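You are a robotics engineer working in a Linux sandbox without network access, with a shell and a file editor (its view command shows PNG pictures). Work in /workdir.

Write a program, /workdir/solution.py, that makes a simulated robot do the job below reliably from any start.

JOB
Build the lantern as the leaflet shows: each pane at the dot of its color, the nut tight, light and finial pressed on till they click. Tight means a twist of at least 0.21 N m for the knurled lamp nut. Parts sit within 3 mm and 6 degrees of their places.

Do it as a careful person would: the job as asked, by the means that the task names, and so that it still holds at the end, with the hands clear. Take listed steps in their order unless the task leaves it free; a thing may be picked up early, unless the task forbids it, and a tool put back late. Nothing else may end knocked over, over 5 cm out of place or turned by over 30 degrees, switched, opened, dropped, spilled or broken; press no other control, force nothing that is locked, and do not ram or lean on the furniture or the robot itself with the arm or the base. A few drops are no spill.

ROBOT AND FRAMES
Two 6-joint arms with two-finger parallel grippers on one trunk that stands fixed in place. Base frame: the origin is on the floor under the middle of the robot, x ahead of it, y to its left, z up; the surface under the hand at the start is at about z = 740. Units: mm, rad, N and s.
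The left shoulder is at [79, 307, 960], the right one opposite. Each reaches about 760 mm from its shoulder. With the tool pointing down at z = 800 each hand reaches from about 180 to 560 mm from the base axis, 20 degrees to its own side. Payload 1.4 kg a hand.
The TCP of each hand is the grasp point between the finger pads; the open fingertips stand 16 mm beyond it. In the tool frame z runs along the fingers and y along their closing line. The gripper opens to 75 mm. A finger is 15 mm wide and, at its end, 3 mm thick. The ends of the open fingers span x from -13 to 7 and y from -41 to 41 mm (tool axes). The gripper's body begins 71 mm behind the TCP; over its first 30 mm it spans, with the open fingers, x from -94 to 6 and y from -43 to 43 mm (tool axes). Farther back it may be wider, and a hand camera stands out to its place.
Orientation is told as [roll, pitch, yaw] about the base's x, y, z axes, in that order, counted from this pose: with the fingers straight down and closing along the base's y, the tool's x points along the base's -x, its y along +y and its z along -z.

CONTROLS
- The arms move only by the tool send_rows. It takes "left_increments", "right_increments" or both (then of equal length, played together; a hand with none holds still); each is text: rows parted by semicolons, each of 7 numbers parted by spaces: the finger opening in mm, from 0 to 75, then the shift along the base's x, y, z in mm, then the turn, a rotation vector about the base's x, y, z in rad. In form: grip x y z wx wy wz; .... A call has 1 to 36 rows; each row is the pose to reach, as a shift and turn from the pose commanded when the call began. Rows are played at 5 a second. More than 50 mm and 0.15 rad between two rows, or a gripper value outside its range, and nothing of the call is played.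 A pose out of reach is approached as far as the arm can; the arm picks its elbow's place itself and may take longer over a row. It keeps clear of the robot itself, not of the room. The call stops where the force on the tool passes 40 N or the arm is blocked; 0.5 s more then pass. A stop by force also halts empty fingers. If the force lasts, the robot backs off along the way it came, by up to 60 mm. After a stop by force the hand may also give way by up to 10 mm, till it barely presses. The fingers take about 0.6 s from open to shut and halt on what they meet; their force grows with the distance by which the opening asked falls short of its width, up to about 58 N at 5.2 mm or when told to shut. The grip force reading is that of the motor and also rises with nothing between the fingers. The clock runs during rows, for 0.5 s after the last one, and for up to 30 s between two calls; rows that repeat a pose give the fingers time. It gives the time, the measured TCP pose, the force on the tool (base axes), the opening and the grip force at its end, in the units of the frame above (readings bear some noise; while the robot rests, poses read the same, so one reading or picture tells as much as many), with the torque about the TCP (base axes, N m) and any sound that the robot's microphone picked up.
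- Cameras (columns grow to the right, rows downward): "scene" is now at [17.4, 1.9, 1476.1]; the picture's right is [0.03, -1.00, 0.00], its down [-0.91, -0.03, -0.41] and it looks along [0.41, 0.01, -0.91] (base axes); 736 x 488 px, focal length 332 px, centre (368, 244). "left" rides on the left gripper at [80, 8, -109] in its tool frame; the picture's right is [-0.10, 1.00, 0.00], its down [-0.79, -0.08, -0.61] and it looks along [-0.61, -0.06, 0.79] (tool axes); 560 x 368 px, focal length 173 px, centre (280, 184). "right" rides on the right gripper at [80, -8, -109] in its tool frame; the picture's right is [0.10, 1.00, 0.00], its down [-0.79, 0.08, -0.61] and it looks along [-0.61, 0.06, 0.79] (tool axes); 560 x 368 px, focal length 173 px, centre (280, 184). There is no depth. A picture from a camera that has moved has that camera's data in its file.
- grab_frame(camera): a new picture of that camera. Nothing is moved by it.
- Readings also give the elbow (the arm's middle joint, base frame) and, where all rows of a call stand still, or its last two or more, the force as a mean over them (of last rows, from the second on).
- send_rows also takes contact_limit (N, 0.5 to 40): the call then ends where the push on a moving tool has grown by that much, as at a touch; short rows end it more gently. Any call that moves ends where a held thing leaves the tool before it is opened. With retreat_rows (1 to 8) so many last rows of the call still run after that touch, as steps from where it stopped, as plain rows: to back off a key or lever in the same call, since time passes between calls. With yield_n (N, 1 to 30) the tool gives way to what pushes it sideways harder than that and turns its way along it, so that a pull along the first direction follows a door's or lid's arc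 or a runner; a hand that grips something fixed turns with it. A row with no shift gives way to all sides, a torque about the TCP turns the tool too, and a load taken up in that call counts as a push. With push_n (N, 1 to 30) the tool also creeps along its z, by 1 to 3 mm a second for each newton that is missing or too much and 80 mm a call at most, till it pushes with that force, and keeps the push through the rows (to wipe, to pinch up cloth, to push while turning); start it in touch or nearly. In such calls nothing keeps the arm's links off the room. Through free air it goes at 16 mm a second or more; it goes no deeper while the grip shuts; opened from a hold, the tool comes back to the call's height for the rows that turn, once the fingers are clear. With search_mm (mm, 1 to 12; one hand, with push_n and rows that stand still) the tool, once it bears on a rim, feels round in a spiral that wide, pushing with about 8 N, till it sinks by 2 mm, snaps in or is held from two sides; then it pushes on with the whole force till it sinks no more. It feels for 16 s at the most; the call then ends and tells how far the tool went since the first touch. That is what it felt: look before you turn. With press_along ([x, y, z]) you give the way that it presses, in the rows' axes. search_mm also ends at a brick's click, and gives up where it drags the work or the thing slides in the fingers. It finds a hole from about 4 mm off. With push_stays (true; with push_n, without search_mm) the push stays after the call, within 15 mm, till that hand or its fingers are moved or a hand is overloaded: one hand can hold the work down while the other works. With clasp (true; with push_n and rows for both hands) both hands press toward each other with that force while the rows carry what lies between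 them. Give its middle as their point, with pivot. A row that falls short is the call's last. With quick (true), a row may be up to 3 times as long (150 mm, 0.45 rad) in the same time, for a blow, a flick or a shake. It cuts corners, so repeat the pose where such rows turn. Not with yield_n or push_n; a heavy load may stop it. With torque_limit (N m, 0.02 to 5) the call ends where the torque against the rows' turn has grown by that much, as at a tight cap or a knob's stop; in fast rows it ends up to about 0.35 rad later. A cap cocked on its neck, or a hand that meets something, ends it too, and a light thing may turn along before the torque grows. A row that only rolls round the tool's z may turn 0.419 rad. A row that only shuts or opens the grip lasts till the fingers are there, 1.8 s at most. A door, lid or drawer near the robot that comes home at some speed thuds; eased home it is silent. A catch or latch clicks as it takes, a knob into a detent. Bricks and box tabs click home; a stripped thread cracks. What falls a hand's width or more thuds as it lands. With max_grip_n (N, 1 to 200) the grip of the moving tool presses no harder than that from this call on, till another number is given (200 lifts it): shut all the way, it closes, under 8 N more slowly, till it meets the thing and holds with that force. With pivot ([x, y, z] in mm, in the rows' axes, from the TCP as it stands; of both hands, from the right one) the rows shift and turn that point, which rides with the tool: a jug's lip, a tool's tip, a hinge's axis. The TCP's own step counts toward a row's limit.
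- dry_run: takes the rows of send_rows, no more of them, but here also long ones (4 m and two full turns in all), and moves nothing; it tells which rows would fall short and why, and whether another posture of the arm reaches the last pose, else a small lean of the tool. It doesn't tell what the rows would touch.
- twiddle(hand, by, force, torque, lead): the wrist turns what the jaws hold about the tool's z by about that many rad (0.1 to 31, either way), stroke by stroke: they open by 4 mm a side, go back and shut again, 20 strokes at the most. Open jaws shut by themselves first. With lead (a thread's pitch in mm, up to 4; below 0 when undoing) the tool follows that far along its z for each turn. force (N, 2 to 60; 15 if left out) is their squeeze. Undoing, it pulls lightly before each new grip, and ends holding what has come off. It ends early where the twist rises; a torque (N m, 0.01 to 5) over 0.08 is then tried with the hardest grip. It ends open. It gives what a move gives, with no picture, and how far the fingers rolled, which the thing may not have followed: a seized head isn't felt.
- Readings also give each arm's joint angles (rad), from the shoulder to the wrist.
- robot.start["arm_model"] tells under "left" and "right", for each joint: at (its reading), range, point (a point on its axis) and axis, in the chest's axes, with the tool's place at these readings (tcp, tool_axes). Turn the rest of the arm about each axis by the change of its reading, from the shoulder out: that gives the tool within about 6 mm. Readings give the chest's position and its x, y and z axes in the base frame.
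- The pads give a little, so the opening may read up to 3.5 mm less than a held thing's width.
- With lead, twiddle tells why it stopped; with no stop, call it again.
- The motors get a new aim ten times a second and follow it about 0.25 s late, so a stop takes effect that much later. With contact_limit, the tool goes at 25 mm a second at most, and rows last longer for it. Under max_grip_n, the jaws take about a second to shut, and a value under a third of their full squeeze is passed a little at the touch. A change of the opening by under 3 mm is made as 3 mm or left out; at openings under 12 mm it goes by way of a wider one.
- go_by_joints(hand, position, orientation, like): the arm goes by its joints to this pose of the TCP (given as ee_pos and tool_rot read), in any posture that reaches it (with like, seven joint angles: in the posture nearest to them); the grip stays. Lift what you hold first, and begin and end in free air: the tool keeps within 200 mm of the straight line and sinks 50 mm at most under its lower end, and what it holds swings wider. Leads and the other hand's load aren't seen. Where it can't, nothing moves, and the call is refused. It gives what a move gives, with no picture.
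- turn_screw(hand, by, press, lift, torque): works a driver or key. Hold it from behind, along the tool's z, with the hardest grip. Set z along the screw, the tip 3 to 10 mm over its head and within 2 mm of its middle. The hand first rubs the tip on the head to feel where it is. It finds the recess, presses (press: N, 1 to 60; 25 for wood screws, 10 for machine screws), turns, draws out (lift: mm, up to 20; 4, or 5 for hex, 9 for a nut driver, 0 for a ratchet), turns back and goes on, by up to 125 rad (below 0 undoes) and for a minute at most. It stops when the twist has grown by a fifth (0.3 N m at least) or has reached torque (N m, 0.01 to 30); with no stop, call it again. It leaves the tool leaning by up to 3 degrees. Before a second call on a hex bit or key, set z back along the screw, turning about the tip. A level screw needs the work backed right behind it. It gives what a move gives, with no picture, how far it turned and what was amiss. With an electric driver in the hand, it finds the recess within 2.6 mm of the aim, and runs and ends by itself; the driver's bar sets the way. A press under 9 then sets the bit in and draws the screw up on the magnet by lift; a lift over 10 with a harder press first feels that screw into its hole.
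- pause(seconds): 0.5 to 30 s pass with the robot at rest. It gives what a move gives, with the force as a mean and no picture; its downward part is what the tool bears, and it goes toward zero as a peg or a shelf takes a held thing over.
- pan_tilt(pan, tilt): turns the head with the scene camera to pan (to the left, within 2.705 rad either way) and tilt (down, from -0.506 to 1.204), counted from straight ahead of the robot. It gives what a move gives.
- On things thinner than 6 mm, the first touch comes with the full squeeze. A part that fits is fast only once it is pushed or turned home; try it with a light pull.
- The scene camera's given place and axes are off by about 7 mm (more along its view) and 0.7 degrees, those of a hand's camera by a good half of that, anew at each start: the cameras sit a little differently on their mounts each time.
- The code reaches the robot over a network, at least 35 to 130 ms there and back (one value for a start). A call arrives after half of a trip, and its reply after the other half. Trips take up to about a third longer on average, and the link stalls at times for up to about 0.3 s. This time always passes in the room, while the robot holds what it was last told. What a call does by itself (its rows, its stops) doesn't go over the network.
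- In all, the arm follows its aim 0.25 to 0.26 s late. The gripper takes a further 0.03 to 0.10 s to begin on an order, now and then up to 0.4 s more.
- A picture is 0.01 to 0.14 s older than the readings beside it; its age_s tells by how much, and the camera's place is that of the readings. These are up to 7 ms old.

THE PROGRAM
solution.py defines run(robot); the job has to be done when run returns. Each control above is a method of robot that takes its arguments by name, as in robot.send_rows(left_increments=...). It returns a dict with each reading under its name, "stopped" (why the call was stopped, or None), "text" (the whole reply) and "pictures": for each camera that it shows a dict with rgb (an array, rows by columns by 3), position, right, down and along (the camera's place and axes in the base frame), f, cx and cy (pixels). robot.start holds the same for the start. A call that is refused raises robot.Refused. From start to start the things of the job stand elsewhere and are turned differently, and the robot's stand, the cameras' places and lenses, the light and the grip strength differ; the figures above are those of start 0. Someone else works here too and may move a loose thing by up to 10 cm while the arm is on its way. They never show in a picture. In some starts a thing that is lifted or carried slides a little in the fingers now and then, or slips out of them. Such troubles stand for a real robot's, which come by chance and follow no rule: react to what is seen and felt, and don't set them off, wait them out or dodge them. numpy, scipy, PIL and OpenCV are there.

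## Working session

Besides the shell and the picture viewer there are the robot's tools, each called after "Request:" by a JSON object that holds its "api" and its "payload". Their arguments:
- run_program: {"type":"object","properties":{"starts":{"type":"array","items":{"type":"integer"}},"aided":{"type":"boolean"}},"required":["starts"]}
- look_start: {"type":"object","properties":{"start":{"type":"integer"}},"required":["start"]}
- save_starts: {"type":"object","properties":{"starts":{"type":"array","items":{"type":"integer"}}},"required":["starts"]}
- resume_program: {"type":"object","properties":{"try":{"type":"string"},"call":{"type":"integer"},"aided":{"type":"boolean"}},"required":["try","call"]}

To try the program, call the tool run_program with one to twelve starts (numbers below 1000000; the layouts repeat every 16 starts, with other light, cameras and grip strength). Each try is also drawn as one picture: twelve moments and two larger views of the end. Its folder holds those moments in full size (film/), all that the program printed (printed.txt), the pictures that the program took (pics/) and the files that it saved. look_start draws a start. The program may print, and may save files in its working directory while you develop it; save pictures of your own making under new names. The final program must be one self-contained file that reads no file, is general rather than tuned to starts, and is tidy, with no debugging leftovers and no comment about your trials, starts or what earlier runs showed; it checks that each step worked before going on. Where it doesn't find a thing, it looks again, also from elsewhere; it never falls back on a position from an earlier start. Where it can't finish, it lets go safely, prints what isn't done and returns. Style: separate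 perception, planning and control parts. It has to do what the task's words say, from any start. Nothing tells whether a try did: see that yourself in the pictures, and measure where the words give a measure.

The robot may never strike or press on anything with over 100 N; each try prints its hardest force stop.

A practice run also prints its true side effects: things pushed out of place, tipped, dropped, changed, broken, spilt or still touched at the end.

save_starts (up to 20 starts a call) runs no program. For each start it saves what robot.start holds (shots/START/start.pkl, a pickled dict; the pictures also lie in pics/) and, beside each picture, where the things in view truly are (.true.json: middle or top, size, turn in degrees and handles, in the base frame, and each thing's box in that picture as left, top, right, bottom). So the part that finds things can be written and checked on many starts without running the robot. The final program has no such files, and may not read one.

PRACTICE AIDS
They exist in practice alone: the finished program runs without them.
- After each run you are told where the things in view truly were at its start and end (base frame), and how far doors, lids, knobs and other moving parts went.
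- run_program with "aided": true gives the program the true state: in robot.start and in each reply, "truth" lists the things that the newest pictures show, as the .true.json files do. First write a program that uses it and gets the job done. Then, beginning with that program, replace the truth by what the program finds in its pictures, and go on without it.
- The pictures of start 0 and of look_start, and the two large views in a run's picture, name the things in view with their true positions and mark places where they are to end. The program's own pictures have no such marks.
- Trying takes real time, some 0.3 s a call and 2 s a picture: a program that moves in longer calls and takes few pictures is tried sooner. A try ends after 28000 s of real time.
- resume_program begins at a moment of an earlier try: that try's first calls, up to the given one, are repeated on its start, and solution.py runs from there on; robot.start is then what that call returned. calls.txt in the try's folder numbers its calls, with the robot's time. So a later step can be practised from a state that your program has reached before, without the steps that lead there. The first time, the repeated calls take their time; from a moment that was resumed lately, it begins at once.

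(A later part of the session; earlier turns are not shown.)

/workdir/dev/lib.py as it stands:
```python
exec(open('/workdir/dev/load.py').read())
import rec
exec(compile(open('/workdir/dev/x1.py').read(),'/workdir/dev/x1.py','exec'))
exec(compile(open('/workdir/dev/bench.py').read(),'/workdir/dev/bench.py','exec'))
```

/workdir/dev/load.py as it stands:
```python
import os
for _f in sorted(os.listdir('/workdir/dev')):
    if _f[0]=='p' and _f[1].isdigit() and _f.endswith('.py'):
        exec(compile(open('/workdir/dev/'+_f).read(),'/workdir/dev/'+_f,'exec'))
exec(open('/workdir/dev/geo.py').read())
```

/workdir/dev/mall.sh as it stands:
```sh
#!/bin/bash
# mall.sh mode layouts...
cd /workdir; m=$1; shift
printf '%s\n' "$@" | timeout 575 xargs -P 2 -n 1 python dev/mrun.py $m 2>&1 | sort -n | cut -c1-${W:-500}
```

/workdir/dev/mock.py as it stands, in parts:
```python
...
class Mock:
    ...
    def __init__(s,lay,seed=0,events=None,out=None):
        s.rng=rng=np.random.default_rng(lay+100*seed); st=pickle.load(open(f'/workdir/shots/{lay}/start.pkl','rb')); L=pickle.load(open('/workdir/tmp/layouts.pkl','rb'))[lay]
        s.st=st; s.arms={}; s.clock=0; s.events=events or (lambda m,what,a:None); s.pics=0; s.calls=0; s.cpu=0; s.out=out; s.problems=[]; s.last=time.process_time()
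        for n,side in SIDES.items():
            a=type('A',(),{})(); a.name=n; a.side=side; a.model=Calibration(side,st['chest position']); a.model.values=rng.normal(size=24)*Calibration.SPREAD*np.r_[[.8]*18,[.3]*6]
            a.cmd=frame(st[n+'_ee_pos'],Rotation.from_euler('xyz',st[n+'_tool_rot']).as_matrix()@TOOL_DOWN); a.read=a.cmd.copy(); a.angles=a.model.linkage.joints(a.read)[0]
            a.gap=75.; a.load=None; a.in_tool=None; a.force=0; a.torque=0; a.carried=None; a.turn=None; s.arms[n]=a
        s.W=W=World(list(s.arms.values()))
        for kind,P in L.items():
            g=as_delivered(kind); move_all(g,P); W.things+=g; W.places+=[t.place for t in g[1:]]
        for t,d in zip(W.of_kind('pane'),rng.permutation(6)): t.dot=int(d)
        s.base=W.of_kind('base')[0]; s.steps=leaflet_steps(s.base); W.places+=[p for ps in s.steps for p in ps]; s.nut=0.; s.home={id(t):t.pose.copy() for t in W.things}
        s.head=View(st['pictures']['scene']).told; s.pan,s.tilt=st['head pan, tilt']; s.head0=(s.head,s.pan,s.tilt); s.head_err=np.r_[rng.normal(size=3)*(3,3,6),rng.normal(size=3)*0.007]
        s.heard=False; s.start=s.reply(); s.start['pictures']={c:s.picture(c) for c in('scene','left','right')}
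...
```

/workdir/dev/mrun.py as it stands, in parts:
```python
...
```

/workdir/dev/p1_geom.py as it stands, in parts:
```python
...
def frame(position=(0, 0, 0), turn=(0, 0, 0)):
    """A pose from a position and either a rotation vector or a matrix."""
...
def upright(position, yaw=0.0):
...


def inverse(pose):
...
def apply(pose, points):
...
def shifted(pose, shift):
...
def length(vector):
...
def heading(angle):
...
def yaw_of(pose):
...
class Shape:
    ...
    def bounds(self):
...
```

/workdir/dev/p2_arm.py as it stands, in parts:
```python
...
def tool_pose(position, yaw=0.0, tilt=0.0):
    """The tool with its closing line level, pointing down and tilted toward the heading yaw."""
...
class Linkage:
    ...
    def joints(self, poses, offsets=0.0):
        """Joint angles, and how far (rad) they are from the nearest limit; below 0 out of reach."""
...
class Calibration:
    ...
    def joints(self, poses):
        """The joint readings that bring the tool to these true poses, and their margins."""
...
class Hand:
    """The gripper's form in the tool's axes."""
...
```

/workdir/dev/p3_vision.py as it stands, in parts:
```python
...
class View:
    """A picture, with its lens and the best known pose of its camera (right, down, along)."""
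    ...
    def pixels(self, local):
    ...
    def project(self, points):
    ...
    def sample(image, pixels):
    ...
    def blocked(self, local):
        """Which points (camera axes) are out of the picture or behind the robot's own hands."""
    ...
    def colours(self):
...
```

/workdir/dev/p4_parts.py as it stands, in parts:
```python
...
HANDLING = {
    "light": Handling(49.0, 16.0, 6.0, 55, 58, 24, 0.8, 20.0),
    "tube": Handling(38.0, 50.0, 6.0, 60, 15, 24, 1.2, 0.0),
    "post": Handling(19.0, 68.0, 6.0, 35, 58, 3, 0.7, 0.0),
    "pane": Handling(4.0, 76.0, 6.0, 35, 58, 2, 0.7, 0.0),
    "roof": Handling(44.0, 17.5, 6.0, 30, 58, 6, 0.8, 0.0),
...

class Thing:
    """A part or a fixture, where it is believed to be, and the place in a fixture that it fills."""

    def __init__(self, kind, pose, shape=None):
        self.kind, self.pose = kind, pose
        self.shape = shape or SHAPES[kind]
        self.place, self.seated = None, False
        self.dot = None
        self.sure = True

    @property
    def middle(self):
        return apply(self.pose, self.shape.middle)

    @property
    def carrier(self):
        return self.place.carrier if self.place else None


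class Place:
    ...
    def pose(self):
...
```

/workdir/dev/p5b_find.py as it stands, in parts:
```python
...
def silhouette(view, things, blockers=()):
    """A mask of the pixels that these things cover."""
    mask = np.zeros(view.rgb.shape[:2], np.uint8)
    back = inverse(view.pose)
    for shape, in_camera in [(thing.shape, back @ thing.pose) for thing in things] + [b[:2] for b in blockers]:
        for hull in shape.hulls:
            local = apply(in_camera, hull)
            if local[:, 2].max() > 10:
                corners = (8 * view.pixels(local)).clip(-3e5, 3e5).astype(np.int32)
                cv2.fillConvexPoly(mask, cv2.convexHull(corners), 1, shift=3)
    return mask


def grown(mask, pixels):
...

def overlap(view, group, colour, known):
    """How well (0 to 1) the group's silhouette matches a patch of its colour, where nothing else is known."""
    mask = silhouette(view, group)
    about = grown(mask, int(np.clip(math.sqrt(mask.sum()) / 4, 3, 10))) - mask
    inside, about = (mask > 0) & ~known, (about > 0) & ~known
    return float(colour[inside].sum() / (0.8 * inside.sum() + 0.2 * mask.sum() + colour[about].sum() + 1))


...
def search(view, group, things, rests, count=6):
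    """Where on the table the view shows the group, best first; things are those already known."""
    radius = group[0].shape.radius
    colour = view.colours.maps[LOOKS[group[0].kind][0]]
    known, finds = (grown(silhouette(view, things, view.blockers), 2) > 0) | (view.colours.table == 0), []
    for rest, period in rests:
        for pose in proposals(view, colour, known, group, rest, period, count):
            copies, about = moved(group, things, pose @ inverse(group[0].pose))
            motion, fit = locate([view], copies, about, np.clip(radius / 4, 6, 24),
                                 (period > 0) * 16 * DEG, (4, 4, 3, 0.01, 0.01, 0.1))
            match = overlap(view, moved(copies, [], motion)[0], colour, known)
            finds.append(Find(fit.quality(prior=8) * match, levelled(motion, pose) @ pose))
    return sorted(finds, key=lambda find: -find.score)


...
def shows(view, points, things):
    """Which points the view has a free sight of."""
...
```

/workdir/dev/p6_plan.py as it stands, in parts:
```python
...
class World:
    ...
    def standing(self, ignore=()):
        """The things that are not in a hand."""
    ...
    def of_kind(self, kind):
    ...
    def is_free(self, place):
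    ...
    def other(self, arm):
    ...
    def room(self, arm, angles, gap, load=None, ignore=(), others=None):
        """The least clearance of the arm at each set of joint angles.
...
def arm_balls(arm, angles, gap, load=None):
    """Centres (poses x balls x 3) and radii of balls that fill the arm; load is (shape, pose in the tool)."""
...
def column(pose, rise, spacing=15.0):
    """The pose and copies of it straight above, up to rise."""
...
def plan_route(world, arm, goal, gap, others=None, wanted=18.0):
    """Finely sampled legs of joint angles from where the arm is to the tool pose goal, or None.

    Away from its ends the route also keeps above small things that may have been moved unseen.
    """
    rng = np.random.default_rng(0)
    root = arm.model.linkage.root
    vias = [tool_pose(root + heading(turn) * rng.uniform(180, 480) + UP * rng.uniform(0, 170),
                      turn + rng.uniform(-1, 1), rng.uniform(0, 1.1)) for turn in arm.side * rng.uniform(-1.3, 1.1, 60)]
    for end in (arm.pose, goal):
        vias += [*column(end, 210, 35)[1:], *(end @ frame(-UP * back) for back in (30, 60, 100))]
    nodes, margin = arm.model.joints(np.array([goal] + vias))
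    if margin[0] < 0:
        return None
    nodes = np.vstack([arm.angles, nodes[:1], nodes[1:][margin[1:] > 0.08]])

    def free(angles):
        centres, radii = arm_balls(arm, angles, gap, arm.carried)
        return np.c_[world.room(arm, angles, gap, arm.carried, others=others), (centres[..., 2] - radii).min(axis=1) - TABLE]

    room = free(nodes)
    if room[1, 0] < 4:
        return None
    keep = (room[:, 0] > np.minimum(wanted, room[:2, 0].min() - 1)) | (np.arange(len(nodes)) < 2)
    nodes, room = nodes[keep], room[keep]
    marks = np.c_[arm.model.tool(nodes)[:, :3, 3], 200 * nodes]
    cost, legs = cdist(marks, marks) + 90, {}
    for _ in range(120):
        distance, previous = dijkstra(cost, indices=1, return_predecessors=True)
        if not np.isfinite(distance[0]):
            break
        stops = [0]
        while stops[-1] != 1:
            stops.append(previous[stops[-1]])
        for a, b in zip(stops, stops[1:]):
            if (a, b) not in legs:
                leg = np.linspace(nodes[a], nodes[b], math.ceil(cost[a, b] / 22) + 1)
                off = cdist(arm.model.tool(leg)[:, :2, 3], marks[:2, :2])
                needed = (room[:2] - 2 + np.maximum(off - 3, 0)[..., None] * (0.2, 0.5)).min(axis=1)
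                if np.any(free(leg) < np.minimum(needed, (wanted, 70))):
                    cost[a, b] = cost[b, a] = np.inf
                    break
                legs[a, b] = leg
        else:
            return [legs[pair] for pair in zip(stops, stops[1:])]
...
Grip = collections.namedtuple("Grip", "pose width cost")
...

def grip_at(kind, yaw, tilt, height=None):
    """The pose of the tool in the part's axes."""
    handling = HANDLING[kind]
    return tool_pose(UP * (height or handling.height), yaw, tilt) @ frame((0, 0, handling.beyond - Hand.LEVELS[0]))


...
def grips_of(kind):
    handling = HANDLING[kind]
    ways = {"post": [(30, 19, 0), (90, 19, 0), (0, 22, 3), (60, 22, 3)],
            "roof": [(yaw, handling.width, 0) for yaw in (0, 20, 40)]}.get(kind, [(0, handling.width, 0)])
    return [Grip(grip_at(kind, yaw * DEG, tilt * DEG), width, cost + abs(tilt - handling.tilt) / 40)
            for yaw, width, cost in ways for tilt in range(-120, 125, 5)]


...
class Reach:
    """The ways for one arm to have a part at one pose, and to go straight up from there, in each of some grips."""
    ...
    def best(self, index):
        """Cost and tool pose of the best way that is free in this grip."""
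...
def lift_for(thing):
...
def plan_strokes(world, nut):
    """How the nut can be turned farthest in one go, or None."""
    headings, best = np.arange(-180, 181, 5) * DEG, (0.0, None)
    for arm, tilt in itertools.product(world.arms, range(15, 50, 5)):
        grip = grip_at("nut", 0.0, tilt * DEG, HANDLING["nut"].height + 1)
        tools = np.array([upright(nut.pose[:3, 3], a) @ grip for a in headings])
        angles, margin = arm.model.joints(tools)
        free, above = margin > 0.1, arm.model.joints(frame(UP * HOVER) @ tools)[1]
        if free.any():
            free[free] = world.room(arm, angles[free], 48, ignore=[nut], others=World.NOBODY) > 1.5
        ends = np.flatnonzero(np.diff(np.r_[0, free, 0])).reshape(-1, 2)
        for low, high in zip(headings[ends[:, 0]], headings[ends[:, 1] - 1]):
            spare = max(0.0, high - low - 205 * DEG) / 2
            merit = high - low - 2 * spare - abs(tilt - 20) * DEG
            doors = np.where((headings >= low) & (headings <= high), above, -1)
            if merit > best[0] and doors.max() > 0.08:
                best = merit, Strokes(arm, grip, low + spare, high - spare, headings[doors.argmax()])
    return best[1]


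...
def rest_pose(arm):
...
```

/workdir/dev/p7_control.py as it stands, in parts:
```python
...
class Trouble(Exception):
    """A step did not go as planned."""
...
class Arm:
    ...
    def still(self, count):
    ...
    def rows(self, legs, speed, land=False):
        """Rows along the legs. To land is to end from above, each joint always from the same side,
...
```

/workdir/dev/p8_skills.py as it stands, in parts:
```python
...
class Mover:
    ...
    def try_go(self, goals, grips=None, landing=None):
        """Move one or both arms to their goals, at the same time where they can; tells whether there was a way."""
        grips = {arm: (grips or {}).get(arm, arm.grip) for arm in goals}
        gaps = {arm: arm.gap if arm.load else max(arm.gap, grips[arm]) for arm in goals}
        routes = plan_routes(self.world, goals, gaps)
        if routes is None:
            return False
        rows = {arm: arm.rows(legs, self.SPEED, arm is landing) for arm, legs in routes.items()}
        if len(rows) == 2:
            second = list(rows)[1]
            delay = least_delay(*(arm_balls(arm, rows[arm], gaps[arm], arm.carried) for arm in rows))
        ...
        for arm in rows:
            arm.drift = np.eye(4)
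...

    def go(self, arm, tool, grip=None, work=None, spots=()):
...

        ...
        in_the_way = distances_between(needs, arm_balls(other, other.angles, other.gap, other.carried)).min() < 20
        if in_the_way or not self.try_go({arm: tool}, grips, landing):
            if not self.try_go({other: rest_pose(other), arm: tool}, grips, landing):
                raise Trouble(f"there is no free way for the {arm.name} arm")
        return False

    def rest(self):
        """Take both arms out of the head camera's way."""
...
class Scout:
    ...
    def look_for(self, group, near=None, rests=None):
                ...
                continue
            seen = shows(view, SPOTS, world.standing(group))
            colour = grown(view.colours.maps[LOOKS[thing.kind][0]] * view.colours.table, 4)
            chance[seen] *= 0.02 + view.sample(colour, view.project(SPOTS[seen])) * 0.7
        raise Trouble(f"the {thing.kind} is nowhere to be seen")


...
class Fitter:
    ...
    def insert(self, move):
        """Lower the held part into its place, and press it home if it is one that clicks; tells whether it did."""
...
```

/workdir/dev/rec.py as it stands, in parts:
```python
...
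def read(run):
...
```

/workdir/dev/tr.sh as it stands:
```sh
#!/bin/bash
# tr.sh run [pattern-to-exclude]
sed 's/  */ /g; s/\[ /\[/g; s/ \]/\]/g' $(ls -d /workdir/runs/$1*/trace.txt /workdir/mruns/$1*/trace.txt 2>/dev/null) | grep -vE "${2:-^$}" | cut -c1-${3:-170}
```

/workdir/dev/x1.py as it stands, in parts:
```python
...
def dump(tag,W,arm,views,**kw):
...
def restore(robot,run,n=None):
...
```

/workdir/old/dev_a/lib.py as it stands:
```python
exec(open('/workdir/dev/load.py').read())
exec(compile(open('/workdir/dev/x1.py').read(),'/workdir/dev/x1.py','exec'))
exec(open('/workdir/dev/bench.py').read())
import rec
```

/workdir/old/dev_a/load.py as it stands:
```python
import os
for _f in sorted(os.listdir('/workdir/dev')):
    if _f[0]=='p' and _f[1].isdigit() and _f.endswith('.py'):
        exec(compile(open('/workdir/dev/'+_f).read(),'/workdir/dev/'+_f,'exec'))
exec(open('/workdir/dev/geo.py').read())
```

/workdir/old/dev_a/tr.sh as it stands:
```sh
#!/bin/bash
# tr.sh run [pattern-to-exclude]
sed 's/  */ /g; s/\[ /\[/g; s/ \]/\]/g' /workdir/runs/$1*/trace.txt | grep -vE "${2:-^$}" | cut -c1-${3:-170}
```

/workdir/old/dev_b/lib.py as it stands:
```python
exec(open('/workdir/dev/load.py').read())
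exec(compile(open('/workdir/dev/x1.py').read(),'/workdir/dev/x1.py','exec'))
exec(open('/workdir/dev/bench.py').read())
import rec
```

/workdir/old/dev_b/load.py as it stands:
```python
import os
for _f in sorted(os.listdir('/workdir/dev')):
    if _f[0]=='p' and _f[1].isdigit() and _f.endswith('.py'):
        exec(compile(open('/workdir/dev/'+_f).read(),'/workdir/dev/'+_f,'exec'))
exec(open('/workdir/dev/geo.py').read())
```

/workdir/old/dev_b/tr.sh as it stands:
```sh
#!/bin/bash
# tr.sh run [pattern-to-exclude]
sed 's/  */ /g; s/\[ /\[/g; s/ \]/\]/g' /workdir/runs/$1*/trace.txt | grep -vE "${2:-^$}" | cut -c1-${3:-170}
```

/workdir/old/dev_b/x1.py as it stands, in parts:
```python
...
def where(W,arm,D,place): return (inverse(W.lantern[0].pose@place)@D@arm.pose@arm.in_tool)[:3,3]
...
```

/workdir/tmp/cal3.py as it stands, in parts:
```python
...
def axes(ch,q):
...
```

```bash
cd /workdir; cat > tmp/e2.py <<'E'
import sys,json; sys.path.insert(0,'/workdir/dev')
from lib import *
def table(W,thing,pose,rise,label):
    for arm in W.arms:
        R=Reach(W,arm,thing,pose,rise); G=R.grips
        tilts=np.array([round(math.atan2(g.pose[0,2]*math.cos(yaw_of(g.pose))*-1-g.pose[1,2]*math.sin(yaw_of(g.pose)),-g.pose[2,2])/DEG) for g in G])
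        kin=[i for i in range(len(G)) if np.isfinite(R.bounds[i])]; ok=[i for i in kin if np.isfinite(R.best(i)[0])]
        f=lambda I:sorted(set((i%49*5-120) for i in I))
        print(label,arm.name,'kin',f(kin),'free',f(ok))
for run,kind in (('n06','pane'),('n12','post')):
    job=restore(None,run,'trouble'); W=job.world
    for p in [p for ps in job.steps for p in ps if p.kind==kind and W.is_free(p)]:
        t=[t for t in W.of_kind(kind) if t.dot==p.dot and not t.seated or t.carrier.kind!='base' and kind=='post'][0]
        table(W,t,p.pose,p.entry+25,'place %s'%p.pose[:2,3].round()); table(W,t,t.pose,lift_for(t),'   pick %s'%t.pose[:2,3].round())
for run in ('n11','n15'):
    job=restore(None,run,'trouble'); W=job.world; m=job.move; arm=m.arm
    tool=shifted(m.place.pose@m.spin@inverse(arm.in_tool),UP*(m.place.entry+15)); a,mg=arm.model.joints(tool)
    print(run,arm.angles,a,mg,W.room(arm,arm.angles,arm.gap,arm.carried),W.room(arm,a,arm.gap,arm.carried,others=W.NOBODY))
    r=plan_route(W,arm,tool,arm.gap,W.NOBODY); print(r and len(r)); print(arm.model.joints(column(arm.pose,210,35))[1],arm.model.joints(column(tool,210,35))[1])
E
python tmp/e2.py
```

```text
place [467.  17.] left kin [35, 40, 45, 50, 55, 60, 65, 70, 75, 80, 85, 90] free []
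place [467.  17.] right kin [35, 40, 45, 50, 55, 60, 65, 70, 75, 80, 85, 90] free []
   pick [ 516. -261.] left kin [] free []
   pick [ 516. -261.] right kin [5, 10, 15, 20, 25, 30, 35, 40, 45, 50, 55, 60, 65, 70, 75] free [5, 10, 15, 20, 25, 30, 35, 40, 45, 50, 55, 60, 65, 70, 75]
place [437.  68.] left kin [15, 20, 25, 30, 35, 40, 45, 50, 55, 60, 65, 70, 75, 80] free [15, 20, 25, 30]
place [437.  68.] right kin [-75, -70, -65, -60] free []
   pick [ 521. -160.] left kin [65, 70, 75, 80, 85, 90, 95, 100, 105, 110] free [65, 70, 75, 80]
   pick [ 521. -160.] right kin [10, 15, 20, 25, 30, 35, 40, 45, 50, 55, 60, 65, 70, 75, 80] free [10, 15, 20, 25, 30, 35, 40, 45, 50, 55, 60, 65, 70, 75, 80]
place [378.  67.] left kin [-85, -80, -75, -70, -65, -60, -55, -50, -45, -40, -35, -30, -25, -20, -15, -10, -5, 0, 10, 15, 20, 25, 30, 35, 40, 45, 50, 55, 60, 65, 70, 75, 80, 85] free [15, 20, 25, 30]
place [378.  67.] right kin [20, 25, 30, 35, 40, 45, 50, 55, 60, 65, 70, 75, 80] free [20, 25, 30]
   pick [ 514. -295.] left kin [] free []
   pick [ 514. -295.] right kin [5, 10, 15, 20, 25, 30, 35, 40, 45, 50, 55, 60, 65, 70, 75] free [5, 10, 15, 20, 25, 30, 35, 40, 45, 50, 55, 60, 65, 70, 75]
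place [349.  16.] left kin [10, 15, 20, 25, 30, 35, 40, 45, 50, 55, 60, 65, 70, 75, 80, 85] free [15, 20, 25, 30]
place [349.  16.] right kin [10, 15, 20, 25, 30, 35, 40, 45, 50, 55, 60, 65, 70, 75, 80, 85] free [15, 20, 25, 30]
   pick [ 512. -329.] left kin [] free []
   pick [ 512. -329.] right kin [5, 10, 15, 20, 25, 30, 35, 40, 45, 50, 55, 60, 65, 70, 75] free [5, 10, 15, 20, 25, 30, 35, 40, 45, 50, 55, 60, 65, 70, 75]
place [379. -35.] left kin [20, 25, 30, 35, 40, 45, 50, 55, 60, 65, 70, 75, 80] free [20, 25, 30]
place [379. -35.] right kin [-80, -75, -70, -65, -60, -55, -50, -45, -40, -35, -30, -25, -20, -15, -10, -5, 0, 10, 15, 20, 25, 30, 35, 40, 45, 50, 55, 60, 65, 70, 75, 80] free [15, 20, 25, 30]
   pick [ 519. -194.] left kin [75, 80, 85, 90, 95] free [75, 80]
   pick [ 519. -194.] right kin [10, 15, 20, 25, 30, 35, 40, 45, 50, 55, 60, 65, 70, 75, 80] free [10, 15, 20, 25, 30, 35, 40, 45, 50, 55, 60, 65, 70, 75, 80]
place [438. -34.] left kin [-80, -75, -70, -65, -60, -55, -50, 70, 75] free []
place [438. -34.] right kin [15, 20, 25, 30, 35, 40, 45, 50, 55, 60, 65, 70, 75, 80] free [15, 20, 25, 30]
   pick [ 518. -227.] left kin [] free []
   pick [ 518. -227.] right kin [5, 10, 15, 20, 25, 30, 35, 40, 45, 50, 55, 60, 65, 70, 75, 80] free [5, 10, 15, 20, 25, 30, 35, 40, 45, 50, 55, 60, 65, 70, 75, 80]
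place [422. -25.] left kin [-70, -65, -60, -55, -50, -45, -40, -35, -30, -25, -20, -15, -10, -5, 0, 5, 10, 15, 20, 25, 30, 35, 40, 45, 50, 55, 60, 65, 70, 75, 80, 85, 90] free [-70, -65, -60, -55, -50, -45, -40, -35, -30, -25, -20, -15, -10, -5, 0, 5, 10, 15, 20, 25, 30, 35, 40, 45, 50, 55, 60, 65, 70, 75, 80, 85]
place [422. -25.] right kin [-85, -80, -75, -70, -65, -60, -55, -50, -45, -40, -35, -30, -25, -20, -15, -10, -5, 0, 5, 10, 15, 20, 25, 30, 35, 40, 45, 50, 55, 60, 65, 70, 75, 80, 85] free [-65, -60, -55, -50, -45, -40, -35, -30, -25, -20, -15, -10, -5, 0, 5, 10, 15, 20, 25, 30, 35, 40, 45, 50, 55, 60, 65]
   pick [545.  85.] left kin [-75, -70, -65, -60, -55, -50, -45, -40, -35, -30, -25, -20, -15, -10, -5, 20, 25, 30, 35, 40, 45, 50, 55, 60, 65, 70, 75, 80, 85, 90] free []
   pick [545.  85.] right kin [40, 45, 50, 55, 60, 65, 70, 75, 80, 85, 90, 95, 100] free []
n11 [ 0.115  0.284  1.916  0.314  0.078 -0.07 ] [-0.65   0.518  1.616  0.484  0.375 -0.542] 1.0496148472683913 [24.422] [13.982]
None
[1.132 1.084 0.95  0.813 0.672 0.523 0.357] [1.05  0.925 0.796 0.659 0.51  0.34  0.012]
n15 [ 0.044  0.519  1.557  0.757 -0.55   0.973] [-1.01   0.573  1.536  0.692  0.501 -0.966] 0.839526998017668 [24.946] [13.974]
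None
[ 0.775  0.648  0.515  0.371  0.21   0.004 -0.337] [ 0.84   0.715  0.585  0.444  0.287  0.091 -0.3  ]
```

```bash
cd /workdir; python - <<'E'
def sub(f,a,b,n=1):
    s=open(f).read(); assert s.count(a)>=1,(f,a); open(f,'w').write(s.replace(a,b) if n==0 else s.replace(a,b,n))
sub('dev/p6_plan.py','''    vias = [tool_pose(root + heading(turn) * rng.uniform(180, 480) + UP * rng.uniform(0, 170),
                      turn + rng.uniform(-1, 1), rng.uniform(0, 1.1)) for turn in arm.side * rng.uniform(-1.3, 1.1, 60)]
    for end in (arm.pose, goal):
        vias += [*column(end, 210, 35)[1:], *(end @ frame(-UP * back) for back in (30, 60, 100))]
    nodes, margin = arm.model.joints(np.array([goal] + vias))
    if margin[0] < 0:
        return None
    nodes = np.vstack([arm.angles, nodes[:1], nodes[1:][margin[1:] > 0.08]])
''','''    near = [via for end in (arm.pose, goal)
            for via in (*column(end, 210, 35)[1:], *(end @ frame(-UP * back) for back in (40, 90)))]
    far = [tool_pose(root + heading(turn) * rng.uniform(180, 480) + UP * rng.uniform(0, 170),
                     turn + rng.uniform(-1, 1), rng.uniform(0, 1.1)) for turn in arm.side * rng.uniform(-1.3, 1.1, 60)]
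    nodes, margin = arm.model.joints(np.array([arm.pose, goal] + near + far))
    if margin[1] < 0:
        return None
    nodes[0], margin[:2] = arm.angles, 1.0
    tolls = np.where(np.arange(len(nodes)) < 2 + len(near), 45.0, 130.0)[margin > 0.08]
    nodes = nodes[margin > 0.08]
''')
sub('dev/p6_plan.py','''    nodes, room = nodes[keep], room[keep]
''','''    nodes, room, tolls = nodes[keep], room[keep], tolls[keep]
''')
sub('dev/p6_plan.py','''    cost, legs = cdist(marks, marks) + 90, {}
    for _ in range(120):
''','''    cost, legs = cdist(marks, marks) + tolls + tolls[:, None], {}
    for _ in range(400):
''')
sub('dev/p6_plan.py','math.ceil(cost[a, b] / 22) + 1)','math.ceil(length(marks[a] - marks[b]) / 22) + 5)')
sub('dev/p6_plan.py','''def grip_at(kind, yaw, tilt, height=None):
    """The pose of the tool in the part's axes."""
    handling = HANDLING[kind]
    return tool_pose(UP * (height or handling.height), yaw, tilt) @ frame((0, 0, handling.beyond - Hand.LEVELS[0]))
''','''def grip_at(kind, yaw, tilt, shift=(0, 0, 0)):
    """The pose of the tool in the part's axes."""
    handling = HANDLING[kind]
    return tool_pose(UP * handling.height + shift, yaw, tilt) @ frame((0, 0, handling.beyond - Hand.LEVELS[0]))
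''')
sub('dev/p6_plan.py','''    ways = {"post": [(30, 19, 0), (90, 19, 0), (0, 22, 3), (60, 22, 3)],
            "roof": [(yaw, handling.width, 0) for yaw in (0, 20, 40)]}.get(kind, [(0, handling.width, 0)])
    return [Grip(grip_at(kind, yaw * DEG, tilt * DEG), width, cost + abs(tilt - handling.tilt) / 40)
            for yaw, width, cost in ways for tilt in range(-120, 125, 5)]
''','''    return [Grip(grip_at(kind, way.yaw * DEG, tilt * DEG, way.shift), way.width or handling.width,
                 way.cost + abs(tilt - handling.tilt) / 40)
            for way in WAYS.get(kind, [Way()]) for tilt in range(-120, 125, 5)]
''')
sub('dev/p6_plan.py','grip_at("nut", 0.0, tilt * DEG, HANDLING["nut"].height + 1)','grip_at("nut", 0.0, tilt * DEG, UP)')
sub('dev/p4_parts.py','''

class Thing:''','''
# The grips that differ by more than their tilt: heading about the part's axis (degrees), shift, width and cost.
Way = collections.namedtuple("Way", "yaw shift width cost", defaults=(0, (0, 0, 0), None, 0.0))
WAYS = {"post": [Way(30), Way(90), Way(0, width=22, cost=3), Way(60, width=22, cost=3)],
        "pane": [Way(), Way(shift=(10, 0, 5), cost=0.3), Way(shift=(17, 0, 9), cost=0.9)],
        "roof": [Way(0), Way(20), Way(40)]}


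class Thing:''')
import pickle,sys; sys.path.insert(0,'dev')
from lib import *
O=pickle.load(open('tmp/layouts.pkl','rb')); O[12]['leaflet']=upright((655,-110,740),-10*DEG); pickle.dump(O,open('tmp/layouts.pkl','wb'))
E
python tmp/e2.py | head -24 | cut -c1-200; dev/tr.sh n10 'go|cal' | tail -32
```

```text
place [467.  17.] left kin [35, 40, 45, 50, 55, 60, 65, 70, 75, 80, 85, 90] free [35, 40, 45, 50, 55]
place [467.  17.] right kin [-45, -40, -35, -30, 35, 40, 45, 50, 55, 60, 65, 70, 75, 80, 85, 90] free [40, 45, 50, 55]
   pick [ 516. -261.] left kin [] free []
   pick [ 516. -261.] right kin [5, 10, 15, 20, 25, 30, 35, 40, 45, 50, 55, 60, 65, 70, 75, 80] free [5, 10, 15, 20, 25, 30, 35, 40, 45, 50, 55, 60, 65, 70, 75]
place [437.  68.] left kin [15, 20, 25, 30, 35, 40, 45, 50, 55, 60, 65, 70, 75, 80] free [15, 20, 25, 30, 35, 40, 45, 50, 55]
place [437.  68.] right kin [-75, -70, -65, -60, 75, 80] free []
   pick [ 521. -160.] left kin [65, 70, 75, 80, 85, 90, 95, 100, 105, 110] free [65, 70, 75, 80]
   pick [ 521. -160.] right kin [10, 15, 20, 25, 30, 35, 40, 45, 50, 55, 60, 65, 70, 75, 80, 85] free [10, 15, 20, 25, 30, 35, 40, 45, 50, 55, 60, 65, 70, 75, 80]
place [378.  67.] left kin [-85, -80, -75, -70, -65, -60, -55, -50, -45, -40, -35, -30, -25, -20, -15, -10, -5, 0, 10, 15, 20, 25, 30, 35, 40, 45, 50, 55, 60, 65, 70, 75, 80, 85] free [15, 20, 25, 30,
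place [378.  67.] right kin [20, 25, 30, 35, 40, 45, 50, 55, 60, 65, 70, 75, 80, 85] free [20, 25, 30, 35, 40, 45, 50, 55]
   pick [ 514. -295.] left kin [] free []
   pick [ 514. -295.] right kin [5, 10, 15, 20, 25, 30, 35, 40, 45, 50, 55, 60, 65, 70, 75, 80] free [5, 10, 15, 20, 25, 30, 35, 40, 45, 50, 55, 60, 65, 70, 75]
place [349.  16.] left kin [10, 15, 20, 25, 30, 35, 40, 45, 50, 55, 60, 65, 70, 75, 80, 85] free [15, 20, 25, 30, 35, 40, 45, 50, 55]
place [349.  16.] right kin [10, 15, 20, 25, 30, 35, 40, 45, 50, 55, 60, 65, 70, 75, 80, 85] free [15, 20, 25, 30, 35, 40, 45, 50, 55]
   pick [ 512. -329.] left kin [] free []
   pick [ 512. -329.] right kin [5, 10, 15, 20, 25, 30, 35, 40, 45, 50, 55, 60, 65, 70, 75, 80] free [5, 10, 15, 20, 25, 30, 35, 40, 45, 50, 55, 60, 65, 70, 75]
place [379. -35.] left kin [20, 25, 30, 35, 40, 45, 50, 55, 60, 65, 70, 75, 80, 85] free [20, 25, 30, 35, 40, 45, 50, 55]
place [379. -35.] right kin [-80, -75, -70, -65, -60, -55, -50, -45, -40, -35, -30, -25, -20, -15, -10, -5, 0, 10, 15, 20, 25, 30, 35, 40, 45, 50, 55, 60, 65, 70, 75, 80] free [15, 20, 25, 30, 35, 40,
   pick [ 519. -194.] left kin [75, 80, 85, 90, 95] free [75, 80]
   pick [ 519. -194.] right kin [10, 15, 20, 25, 30, 35, 40, 45, 50, 55, 60, 65, 70, 75, 80] free [10, 15, 20, 25, 30, 35, 40, 45, 50, 55, 60, 65, 70, 75, 80]
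place [438. -34.] left kin [-80, -75, -70, -65, -60, -55, -50, 70, 75, 80, 85] free []
place [438. -34.] right kin [15, 20, 25, 30, 35, 40, 45, 50, 55, 60, 65, 70, 75, 80] free [15, 20, 25, 30, 35, 40, 45, 50, 55]
   pick [ 518. -227.] left kin [] free []
   pick [ 518. -227.] right kin [5, 10, 15, 20, 25, 30, 35, 40, 45, 50, 55, 60, 65, 70, 75, 80] free [5, 10, 15, 20, 25, 30, 35, 40, 45, 50, 55, 60, 65, 70, 75, 80]
[0] mount left 0.72 [-0.1 0.09 -2.54]
[0] mount right 0.8 [0.03 0.18 1.95]
[3] search base [0.79, 0.34, 0.18, 0.13] [350.39 -93.37 764.]
[3] search roof [0.71, 0.39, 0.14, 0.13] [286.45 262.84 740.]
[3] search post rack [0.46, 0.36, 0.35, 0.11] [459.28 128.21 740.]
[3] search pane rack [0.57, 0.57, 0.57, 0.57] [494. -320.26 740.]
[3] search light [0.52, 0.13] [287.84 -234.39 740.]
[3] search tube [0.32] [189.92 -137.93 740.]
[3] search cap [0.05] [241.83 -374.95 740.]
[3] search nut [0.15] [246.77 -365.16 740.]
[3] search bead [0.58] [266.98 -450.07 740.]
[3] search finial [0.54, 0.36, 0.2, 0.15] [253.98 -376.39 748.]
[41] search cap [] 
[43] search cap [] 
[45] search cap [] 
[47] search cap [] 
[49] search cap [] 
[51] search cap [] 
[53] search cap [] 
[55] search cap [] 
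[57] search cap [] 
[59] search cap [] 
[61] search cap [] 
[63] search cap [] 
[65] search cap [] 
[67] search cap [] 
[69] search cap [] 
```

```bash
cd /workdir; PICS=1 PAT=1 W=200 dev/mall.sh n 10; python -c "
import cv2,glob,numpy as np
F=sorted(glob.glob('mruns/n10_0/*.png')); F=[F[3]]+F[-14:-3]
a=[cv2.resize(cv2.imread(f),(420,276)) for f in F]
cv2.imwrite('tmp/m.png',np.vstack([np.hstack(a[i:i+4]) for i in (0,4,8)])); print(F)"
```

```text
10 missing ['light', 'tube', 'post', 'post', 'post', 'post', 'post', 'post', 'pane', 'pane', 'pane', 'pane', 'pane', 'pane', 'roof', 'cap', 'nut', 'bead', 'finial'] tq 0.00 clock 134 cpu 10 calls 70 p
['mruns/n10_0/0003_scene.png', 'mruns/n10_0/0043_right.png', 'mruns/n10_0/0045_left.png', 'mruns/n10_0/0047_right.png', 'mruns/n10_0/0049_right.png', 'mruns/n10_0/0051_right.png', 'mruns/n10_0/0053_right.png', 'mruns/n10_0/0055_right.png', 'mruns/n10_0/0057_left.png', 'mruns/n10_0/0059_right.png', 'mruns/n10_0/0061_left.png', 'mruns/n10_0/0063_right.png']
```

View /workdir/tmp/m.png

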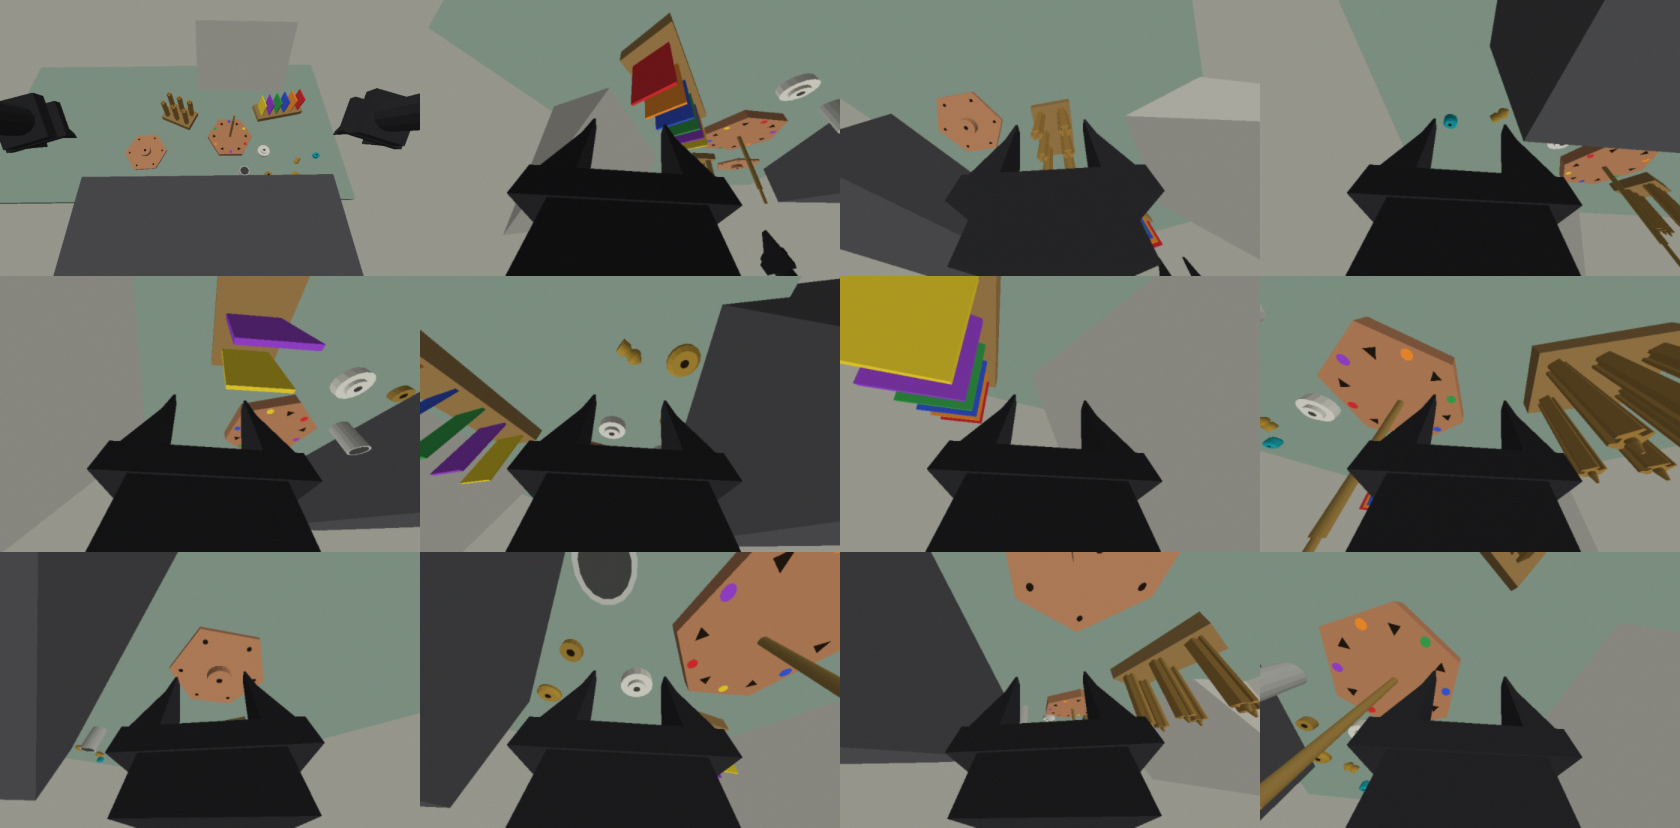

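View /workdir/shots/10/pics/000_scene.png

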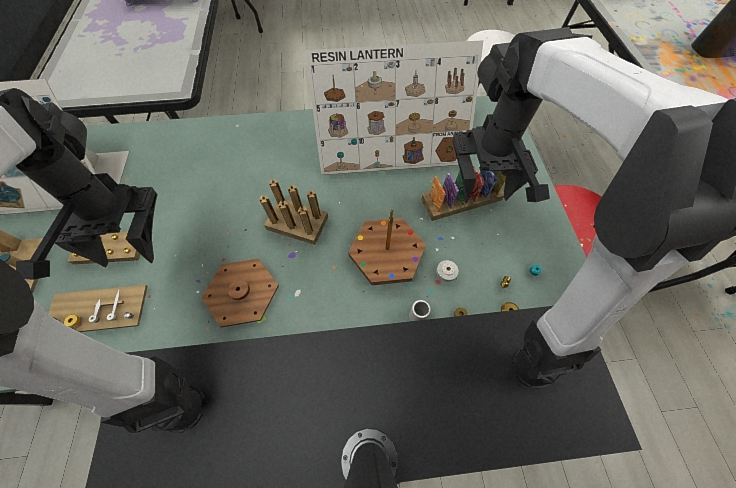

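```bash
cd /workdir; cat > dev/ed.py <<'E'
def sub(f,a,b,n=1):
    f='/workdir/dev/'+f if '/' not in f else f
    s=open(f).read(); assert s.count(a)>=1,('NOT FOUND',f,a[:80]); assert n!=1 or s.count(a)==1,('MANY',f,a[:80]); open(f,'w').write(s.replace(a,b))
def between(f,a,b,new):
    f='/workdir/dev/'+f; s=open(f).read(); i=s.index(a); j=s.index(b,i) if b else len(s); open(f,'w').write(s[:i]+new+s[j:])
E
PYTHONPATH=dev python - <<'E'
from ed import *
sub('p5b_find.py','''            local = apply(in_camera, hull)
            if local[:, 2].max() > 10:
                corners = (8 * view.pixels(local)).clip(-3e5, 3e5).astype(np.int32)
''','''            local = apply(in_camera, hull)
            ahead, behind = local[local[:, 2] > 10], local[local[:, 2] <= 10][:, None]
            if len(ahead):
                cuts = ahead + (behind - ahead) * (ahead[:, 2:] - 10) / (ahead - behind)[..., 2:]
                corners = (8 * view.pixels(np.vstack([ahead, *cuts]))).astype(np.int32)
''')
sub('p5b_find.py','''    known, finds = (grown(silhouette(view, things, view.blockers), 2) > 0) | (view.colours.table == 0), []
''','''    known, finds = explained(view, things), []
''')
sub('p5b_find.py','''def overlap(''','''def explained(view, things):
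    """The pixels that are off the table, or show one of these things or the robot's hands."""
    return (grown(silhouette(view, things, view.blockers), 2) > 0) | (view.colours.table == 0)


def patches(view, kind, things, points):
    """Which points lie by an unexplained patch of this kind's colour."""
    colour = (view.colours.maps[LOOKS[kind][0]] > 0.5) & ~explained(view, things)
    patch = grown(cv2.erode(colour.astype(np.uint8), np.ones((3, 3), np.uint8)), 7).astype(np.float32)
    return (view.sample(patch, view.project(points)) > 0.5) & ~view.blocked(apply(inverse(view.pose), points))


def overlap(''')
sub('p8_skills.py','''            seen = shows(view, SPOTS, world.standing(group))
            colour = grown(view.colours.maps[LOOKS[thing.kind][0]] * view.colours.table, 4)
            chance[seen] *= 0.02 + view.sample(colour, view.project(SPOTS[seen])) * 0.7
''','''            things, points = world.standing(group), SPOTS + UP * 5
            from_afar = np.linalg.norm(points - view.pose[:3, 3], axis=1) > 330
            chance *= np.where(patches(view, thing.kind, things, points), np.where(from_afar, 30.0, 0.3),
                               np.where(shows(view, points, things), 0.02, 1.0))
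''')
E
PAT=2 W=400 dev/mall.sh n 6 7 10 11 12 15
```

```text
6 missing [] tq 0.30 clock 915 cpu 46 calls 481 pics 204 problems 1 ['collision left -1.2 thing 2 [414.  10. 795.]'] wall 75 ['the lantern is built']
7 missing [] tq 0.31 clock 951 cpu 50 calls 495 pics 204 problems 0 [] wall 78 ['the lantern is built']
10 missing ['tube', 'post', 'post', 'post', 'post', 'post', 'post', 'pane', 'pane', 'pane', 'pane', 'pane', 'pane', 'roof', 'cap', 'nut', 'bead', 'finial'] tq 0.00 clock 199 cpu 16 calls 100 pics 48 problems 0 [] wall 22 ['trouble: there is no free way for the left arm', 'trouble: there is no free way for the left arm', 'stopped: too many troubles at one step', 'not done: tube, post, post, post, p
11 missing [] tq 0.31 clock 942 cpu 45 calls 492 pics 209 problems 1 ['collision right -1.5 thing 0 [460. 108. 795.]'] wall 72 ['the lantern is built']
12 missing ['post', 'post', 'post', 'post', 'post', 'pane', 'pane', 'pane', 'pane', 'pane', 'pane', 'roof', 'cap', 'nut', 'bead', 'finial'] tq 0.00 clock 284 cpu 31 calls 137 pics 61 problems 1 ['collision left -2.1 thing 0 [403. -76. 796.]'] wall 39 ['trouble: there is no free way for the right arm', 'trouble: there is no free way for the right arm', 'stopped: too many troubles at one step', 'not
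15 missing [] tq 0.30 clock 876 cpu 44 calls 450 pics 192 problems 0 [] wall 69 ['the lantern is built']
```

```bash
cd /workdir; for l in 10 12; do dev/tr.sh n$l 'settle|fit|cal |measure|aim|own|align|shut|sank|seat|look|swung|stroke|press' 130 | grep -A3 -B16 -m1 TROUBLE; done; cat > tmp/e3.py <<'E'
import sys,json; sys.path.insert(0,'/workdir/dev')
from lib import *
for run in sys.argv[1:]:
    job=restore(None,run,'trouble'); W=job.world; m=job.move; arm=m.arm; o=W.other(arm)
    tool=shifted(m.place.pose@m.spin@inverse(arm.in_tool),UP*(m.place.entry+15)) if arm.load else shifted(m.tool,UP*HOVER); a,mg=arm.model.joints(tool)
    print(run,arm.name,bool(arm.load),arm.angles,a,mg,W.room(arm,arm.angles,arm.gap,arm.carried,others=W.NOBODY),W.room(arm,a,arm.gap,arm.carried,others=W.NOBODY),W.room(arm,a,arm.gap,arm.carried),tool[:3,3],tool[:3,2])
    t=time.time(); r=plan_route(W,arm,tool,arm.gap,W.NOBODY); print(r and len(r),time.time()-t); print(arm.model.joints(column(arm.pose,210,35))[1],arm.model.joints(column(tool,210,35))[1])
    r=plan_route(W,o,rest_pose(o),o.gap); print('other',o.pose[:3,3],r and len(r),W.room(o,o.angles,o.gap))
    print('rest',W.room(arm,a,arm.gap,arm.carried,others=arm_balls(o,o.model.joints(rest_pose(o))[0],75)))
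E
python tmp/e3.py n10 n12
```

```text
[69] search nut [] 
[69] search nut [] 
[69] search nut [] 
[69] search nut [] 
[69] go [('left', 1, 11)]
[71] search nut [] 
[71] go [('right', 2, 16)]
[73] search nut [] 
[73] go [('right', 2, 15)]
[75] search nut [0.68] [184.4 -241.28 740.]
[75] hues [7.19 -55. 105.81 -145.13 51.85 -78.83] [105. -144.3 -55.74 51.93 7.11 -78.77] [4 2 0 1 3 5] 0.33
[75] MOVE light right 2.65 tilt 55.0 from [287.84 -234.39 740.] to [350.64 -93.44 764.] clock 143.5
[75] go [('right', 2, 39)]
[83] go [('left', 1, 13), ('right', 2, 24)]
[95] heard: snap
[98] MOVE tube left 2.08 tilt 55.0 from [189.92 -137.93 740.] to [350.83 -93.2 780.] clock 190.7
[98] TROUBLE there is no free way for the left arm
[99] MOVE tube left 2.08 tilt 55.0 from [189.92 -137.93 740.] to [350.83 -93.2 780.] clock 194.4
[99] TROUBLE there is no free way for the left arm
[99] go [('left', 1, 14), ('right', 2, 16)]
[63] go [('right', 1, 14)]
[65] search bead [0.51, 0.16] [649.51 -341.29 740.]
[65] hues [-78.95 -55.21 52. -145.1 7.15 105.49] [6.78 -78.99 106.43 -144.67 -55.35 51.83] [1 4 5 3 0 2] 0.34
[65] MOVE light left 0.84 tilt 55.0 from [279.08 -215.92 740.] to [408.31 -91.07 764.] clock 120.7
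[65] go [('left', 3, 32)]
[72] go [('right', 1, 11), ('left', 3, 20)]
[85] MOCK collision left -2.1 thing 0 [403. -76. 796.]
[85] heard: snap
[88] MOVE tube right 0.1 tilt 60.0 from [384.85 -490.57 740.] to [408.44 -91.1 780.] clock 165.4
[88] go [('right', 2, 21)]
[95] go [('left', 2, 11), ('right', 3, 26)]
[107] MOVE post right 1.0 tilt 40.0 from [501.49 106.24 763.3] to [459.55 -135.85 764.] clock 203.8
[107] go [('left', 1, 14), ('right', 2, 25)]
[114] go [('right', 3, 26), ('left', 3, 24)]
[125] MOVE post right 0.29 tilt 45.0 from [544.34 84.98 763.3] to [394.89 -157.68 764.] clock 237.6
[125] go [('right', 3, 26)]
[132] TROUBLE there is no free way for the right arm
[133] TROUBLE there is no free way for the right arm
[136] go [('right', 1, 18), ('left', 2, 21)]
n10 left False [-0.687  0.39   1.19   0.873  0.002  0.009] [-0.992  0.867  1.277  1.073 -0.954  1.671] 0.38773648937999683 [40.] [2.582] [-58.601] [ 197.018 -133.836  840.736] [-0.709 -0.409 -0.574]
None 0.013255834579467773
[ 0.651  0.424  0.06  -0.564 -1.458 -2.425 -3.466] [ 0.388  0.355  0.235  0.101 -0.057 -0.287 -0.477]
other [ 345.213 -102.296  841.577] 2 [6.811]
rest [2.582]
n12 right True [ 0.724  0.909  1.065  0.412 -0.109  0.141] [ 0.312  0.044  2.414  0.005  0.357 -0.355] 0.6363707278989499 [23.121] [13.984] [-17.837] [ 390.136 -163.033  870.139] [ 0.47   0.528 -0.707]
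3 0.3773500919342041
[ 0.525  0.42   0.267  0.006 -0.327 -0.914 -1.574] [0.636 0.717 0.815 0.927 0.918 0.78  0.642]
other [ 342.323 -147.383  844.968] None [30.801]
rest [13.984]
```

```bash
cd /workdir; PYTHONPATH=dev python - <<'E'
from ed import *
sub('p6_plan.py',"    if room[1, 0] < 4:\n","    if room[1, 0] < 2:\n")
sub('p8_skills.py',"        gaps = {arm: arm.gap if arm.load else max(arm.gap, grips[arm]) for arm in goals}\n","        gaps = {arm: arm.gap if arm.load else grips[arm] for arm in goals}\n")
sub('p8_skills.py',"        rows = {arm: arm.rows(legs, self.SPEED, arm is landing) for arm, legs in routes.items()}\n",
"""        rows = {arm: np.vstack([arm.still(2 * (arm.gap > gaps[arm] + 16)), arm.rows(legs, self.SPEED, arm is landing)])
                for arm, legs in routes.items()}
""")
sub('p8_skills.py','''        if in_the_way or not self.try_go({arm: tool}, grips, landing):
            if not self.try_go({other: rest_pose(other), arm: tool}, grips, landing):
                raise Trouble(f"there is no free way for the {arm.name} arm")
        return False
''','''        if (in_the_way or not self.try_go({arm: tool}, grips, landing)) \\
                and not self.try_go({other: rest_pose(other), arm: tool}, grips, landing):
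            self.rest()
            if not self.try_go({arm: tool}, grips, landing):
                raise Trouble(f"there is no free way for the {arm.name} arm")
        return False
''')
E
cat > tmp/e4.py <<'E'
import sys,json; sys.path.insert(0,'/workdir/dev')
from lib import *
for s in range(16):
    v=View(pickle.load(open(f'shots/{s}/start.pkl','rb'))['pictures']['scene']); out=[]
    for y in (-200,-100,0,100,200):
        xs=np.arange(100,220,.5); P=np.c_[xs,np.full(len(xs),y),np.full(len(xs),895.)]; g=v.sample(v.rgb,v.project(P))[:,1]
        out.append(xs[np.argmax(np.diff(g[::1]))])
    print(s,out)
E
python tmp/e4.py; PAT=2 W=400 dev/mall.sh n 10 12
```

```text
0 [np.float64(155.0), np.float64(156.0), np.float64(156.0), np.float64(155.0), np.float64(193.5)]
1 [np.float64(160.0), np.float64(160.0), np.float64(158.5), np.float64(157.0), np.float64(155.0)]
2 [np.float64(198.0), np.float64(159.5), np.float64(159.5), np.float64(161.5), np.float64(210.0)]
3 [np.float64(155.0), np.float64(155.5), np.float64(156.5), np.float64(156.5), np.float64(157.0)]
4 [np.float64(159.5), np.float64(157.0), np.float64(157.5), np.float64(155.5), np.float64(155.0)]
5 [np.float64(153.0), np.float64(153.5), np.float64(153.5), np.float64(153.5), np.float64(153.5)]
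6 [np.float64(159.5), np.float64(158.5), np.float64(158.5), np.float64(158.0), np.float64(157.5)]
7 [np.float64(160.5), np.float64(159.5), np.float64(159.0), np.float64(158.5), np.float64(158.5)]
8 [np.float64(147.5), np.float64(147.5), np.float64(147.0), np.float64(148.0), np.float64(146.5)]
9 [np.float64(156.5), np.float64(157.0), np.float64(157.5), np.float64(156.5), np.float64(158.5)]
10 [np.float64(151.5), np.float64(153.0), np.float64(153.0), np.float64(154.0), np.float64(154.0)]
11 [np.float64(193.0), np.float64(153.5), np.float64(153.5), np.float64(153.0), np.float64(192.0)]
12 [np.float64(153.5), np.float64(155.0), np.float64(154.5), np.float64(154.0), np.float64(214.5)]
13 [np.float64(153.0), np.float64(154.0), np.float64(154.0), np.float64(155.0), np.float64(155.5)]
14 [np.float64(153.0), np.float64(153.0), np.float64(153.0), np.float64(153.5), np.float64(152.5)]
15 [np.float64(153.5), np.float64(151.5), np.float64(151.5), np.float64(151.0), np.float64(150.0)]
10 missing ['cap', 'nut', 'bead', 'finial'] tq 0.00 clock 666 cpu 41 calls 354 pics 160 problems 0 [] wall 60 ['trouble: no hand can bring a cap to its place', 'trouble: no hand can bring a cap to its place', 'stopped: too many troubles at one step', 'not done: cap, nut, bead, finial, tightening the nut']
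12 missing ['bead', 'finial'] tq 0.31 clock 846 cpu 43 calls 425 pics 184 problems 4 ['collision left -2.1 thing 0 [403. -76. 796.]', 'collision right -1.4 thing 7 [ 340. -391.  756.]', 'collision right -1.1 thing 0 [ 340. -391.  756.]', 'collision right -1.4 thing 15 [405. -83. 898.]'] wall 66 ['trouble: no hand can bring a bead to its place', 'trouble: no hand can bring a bead to its place', 'st
```

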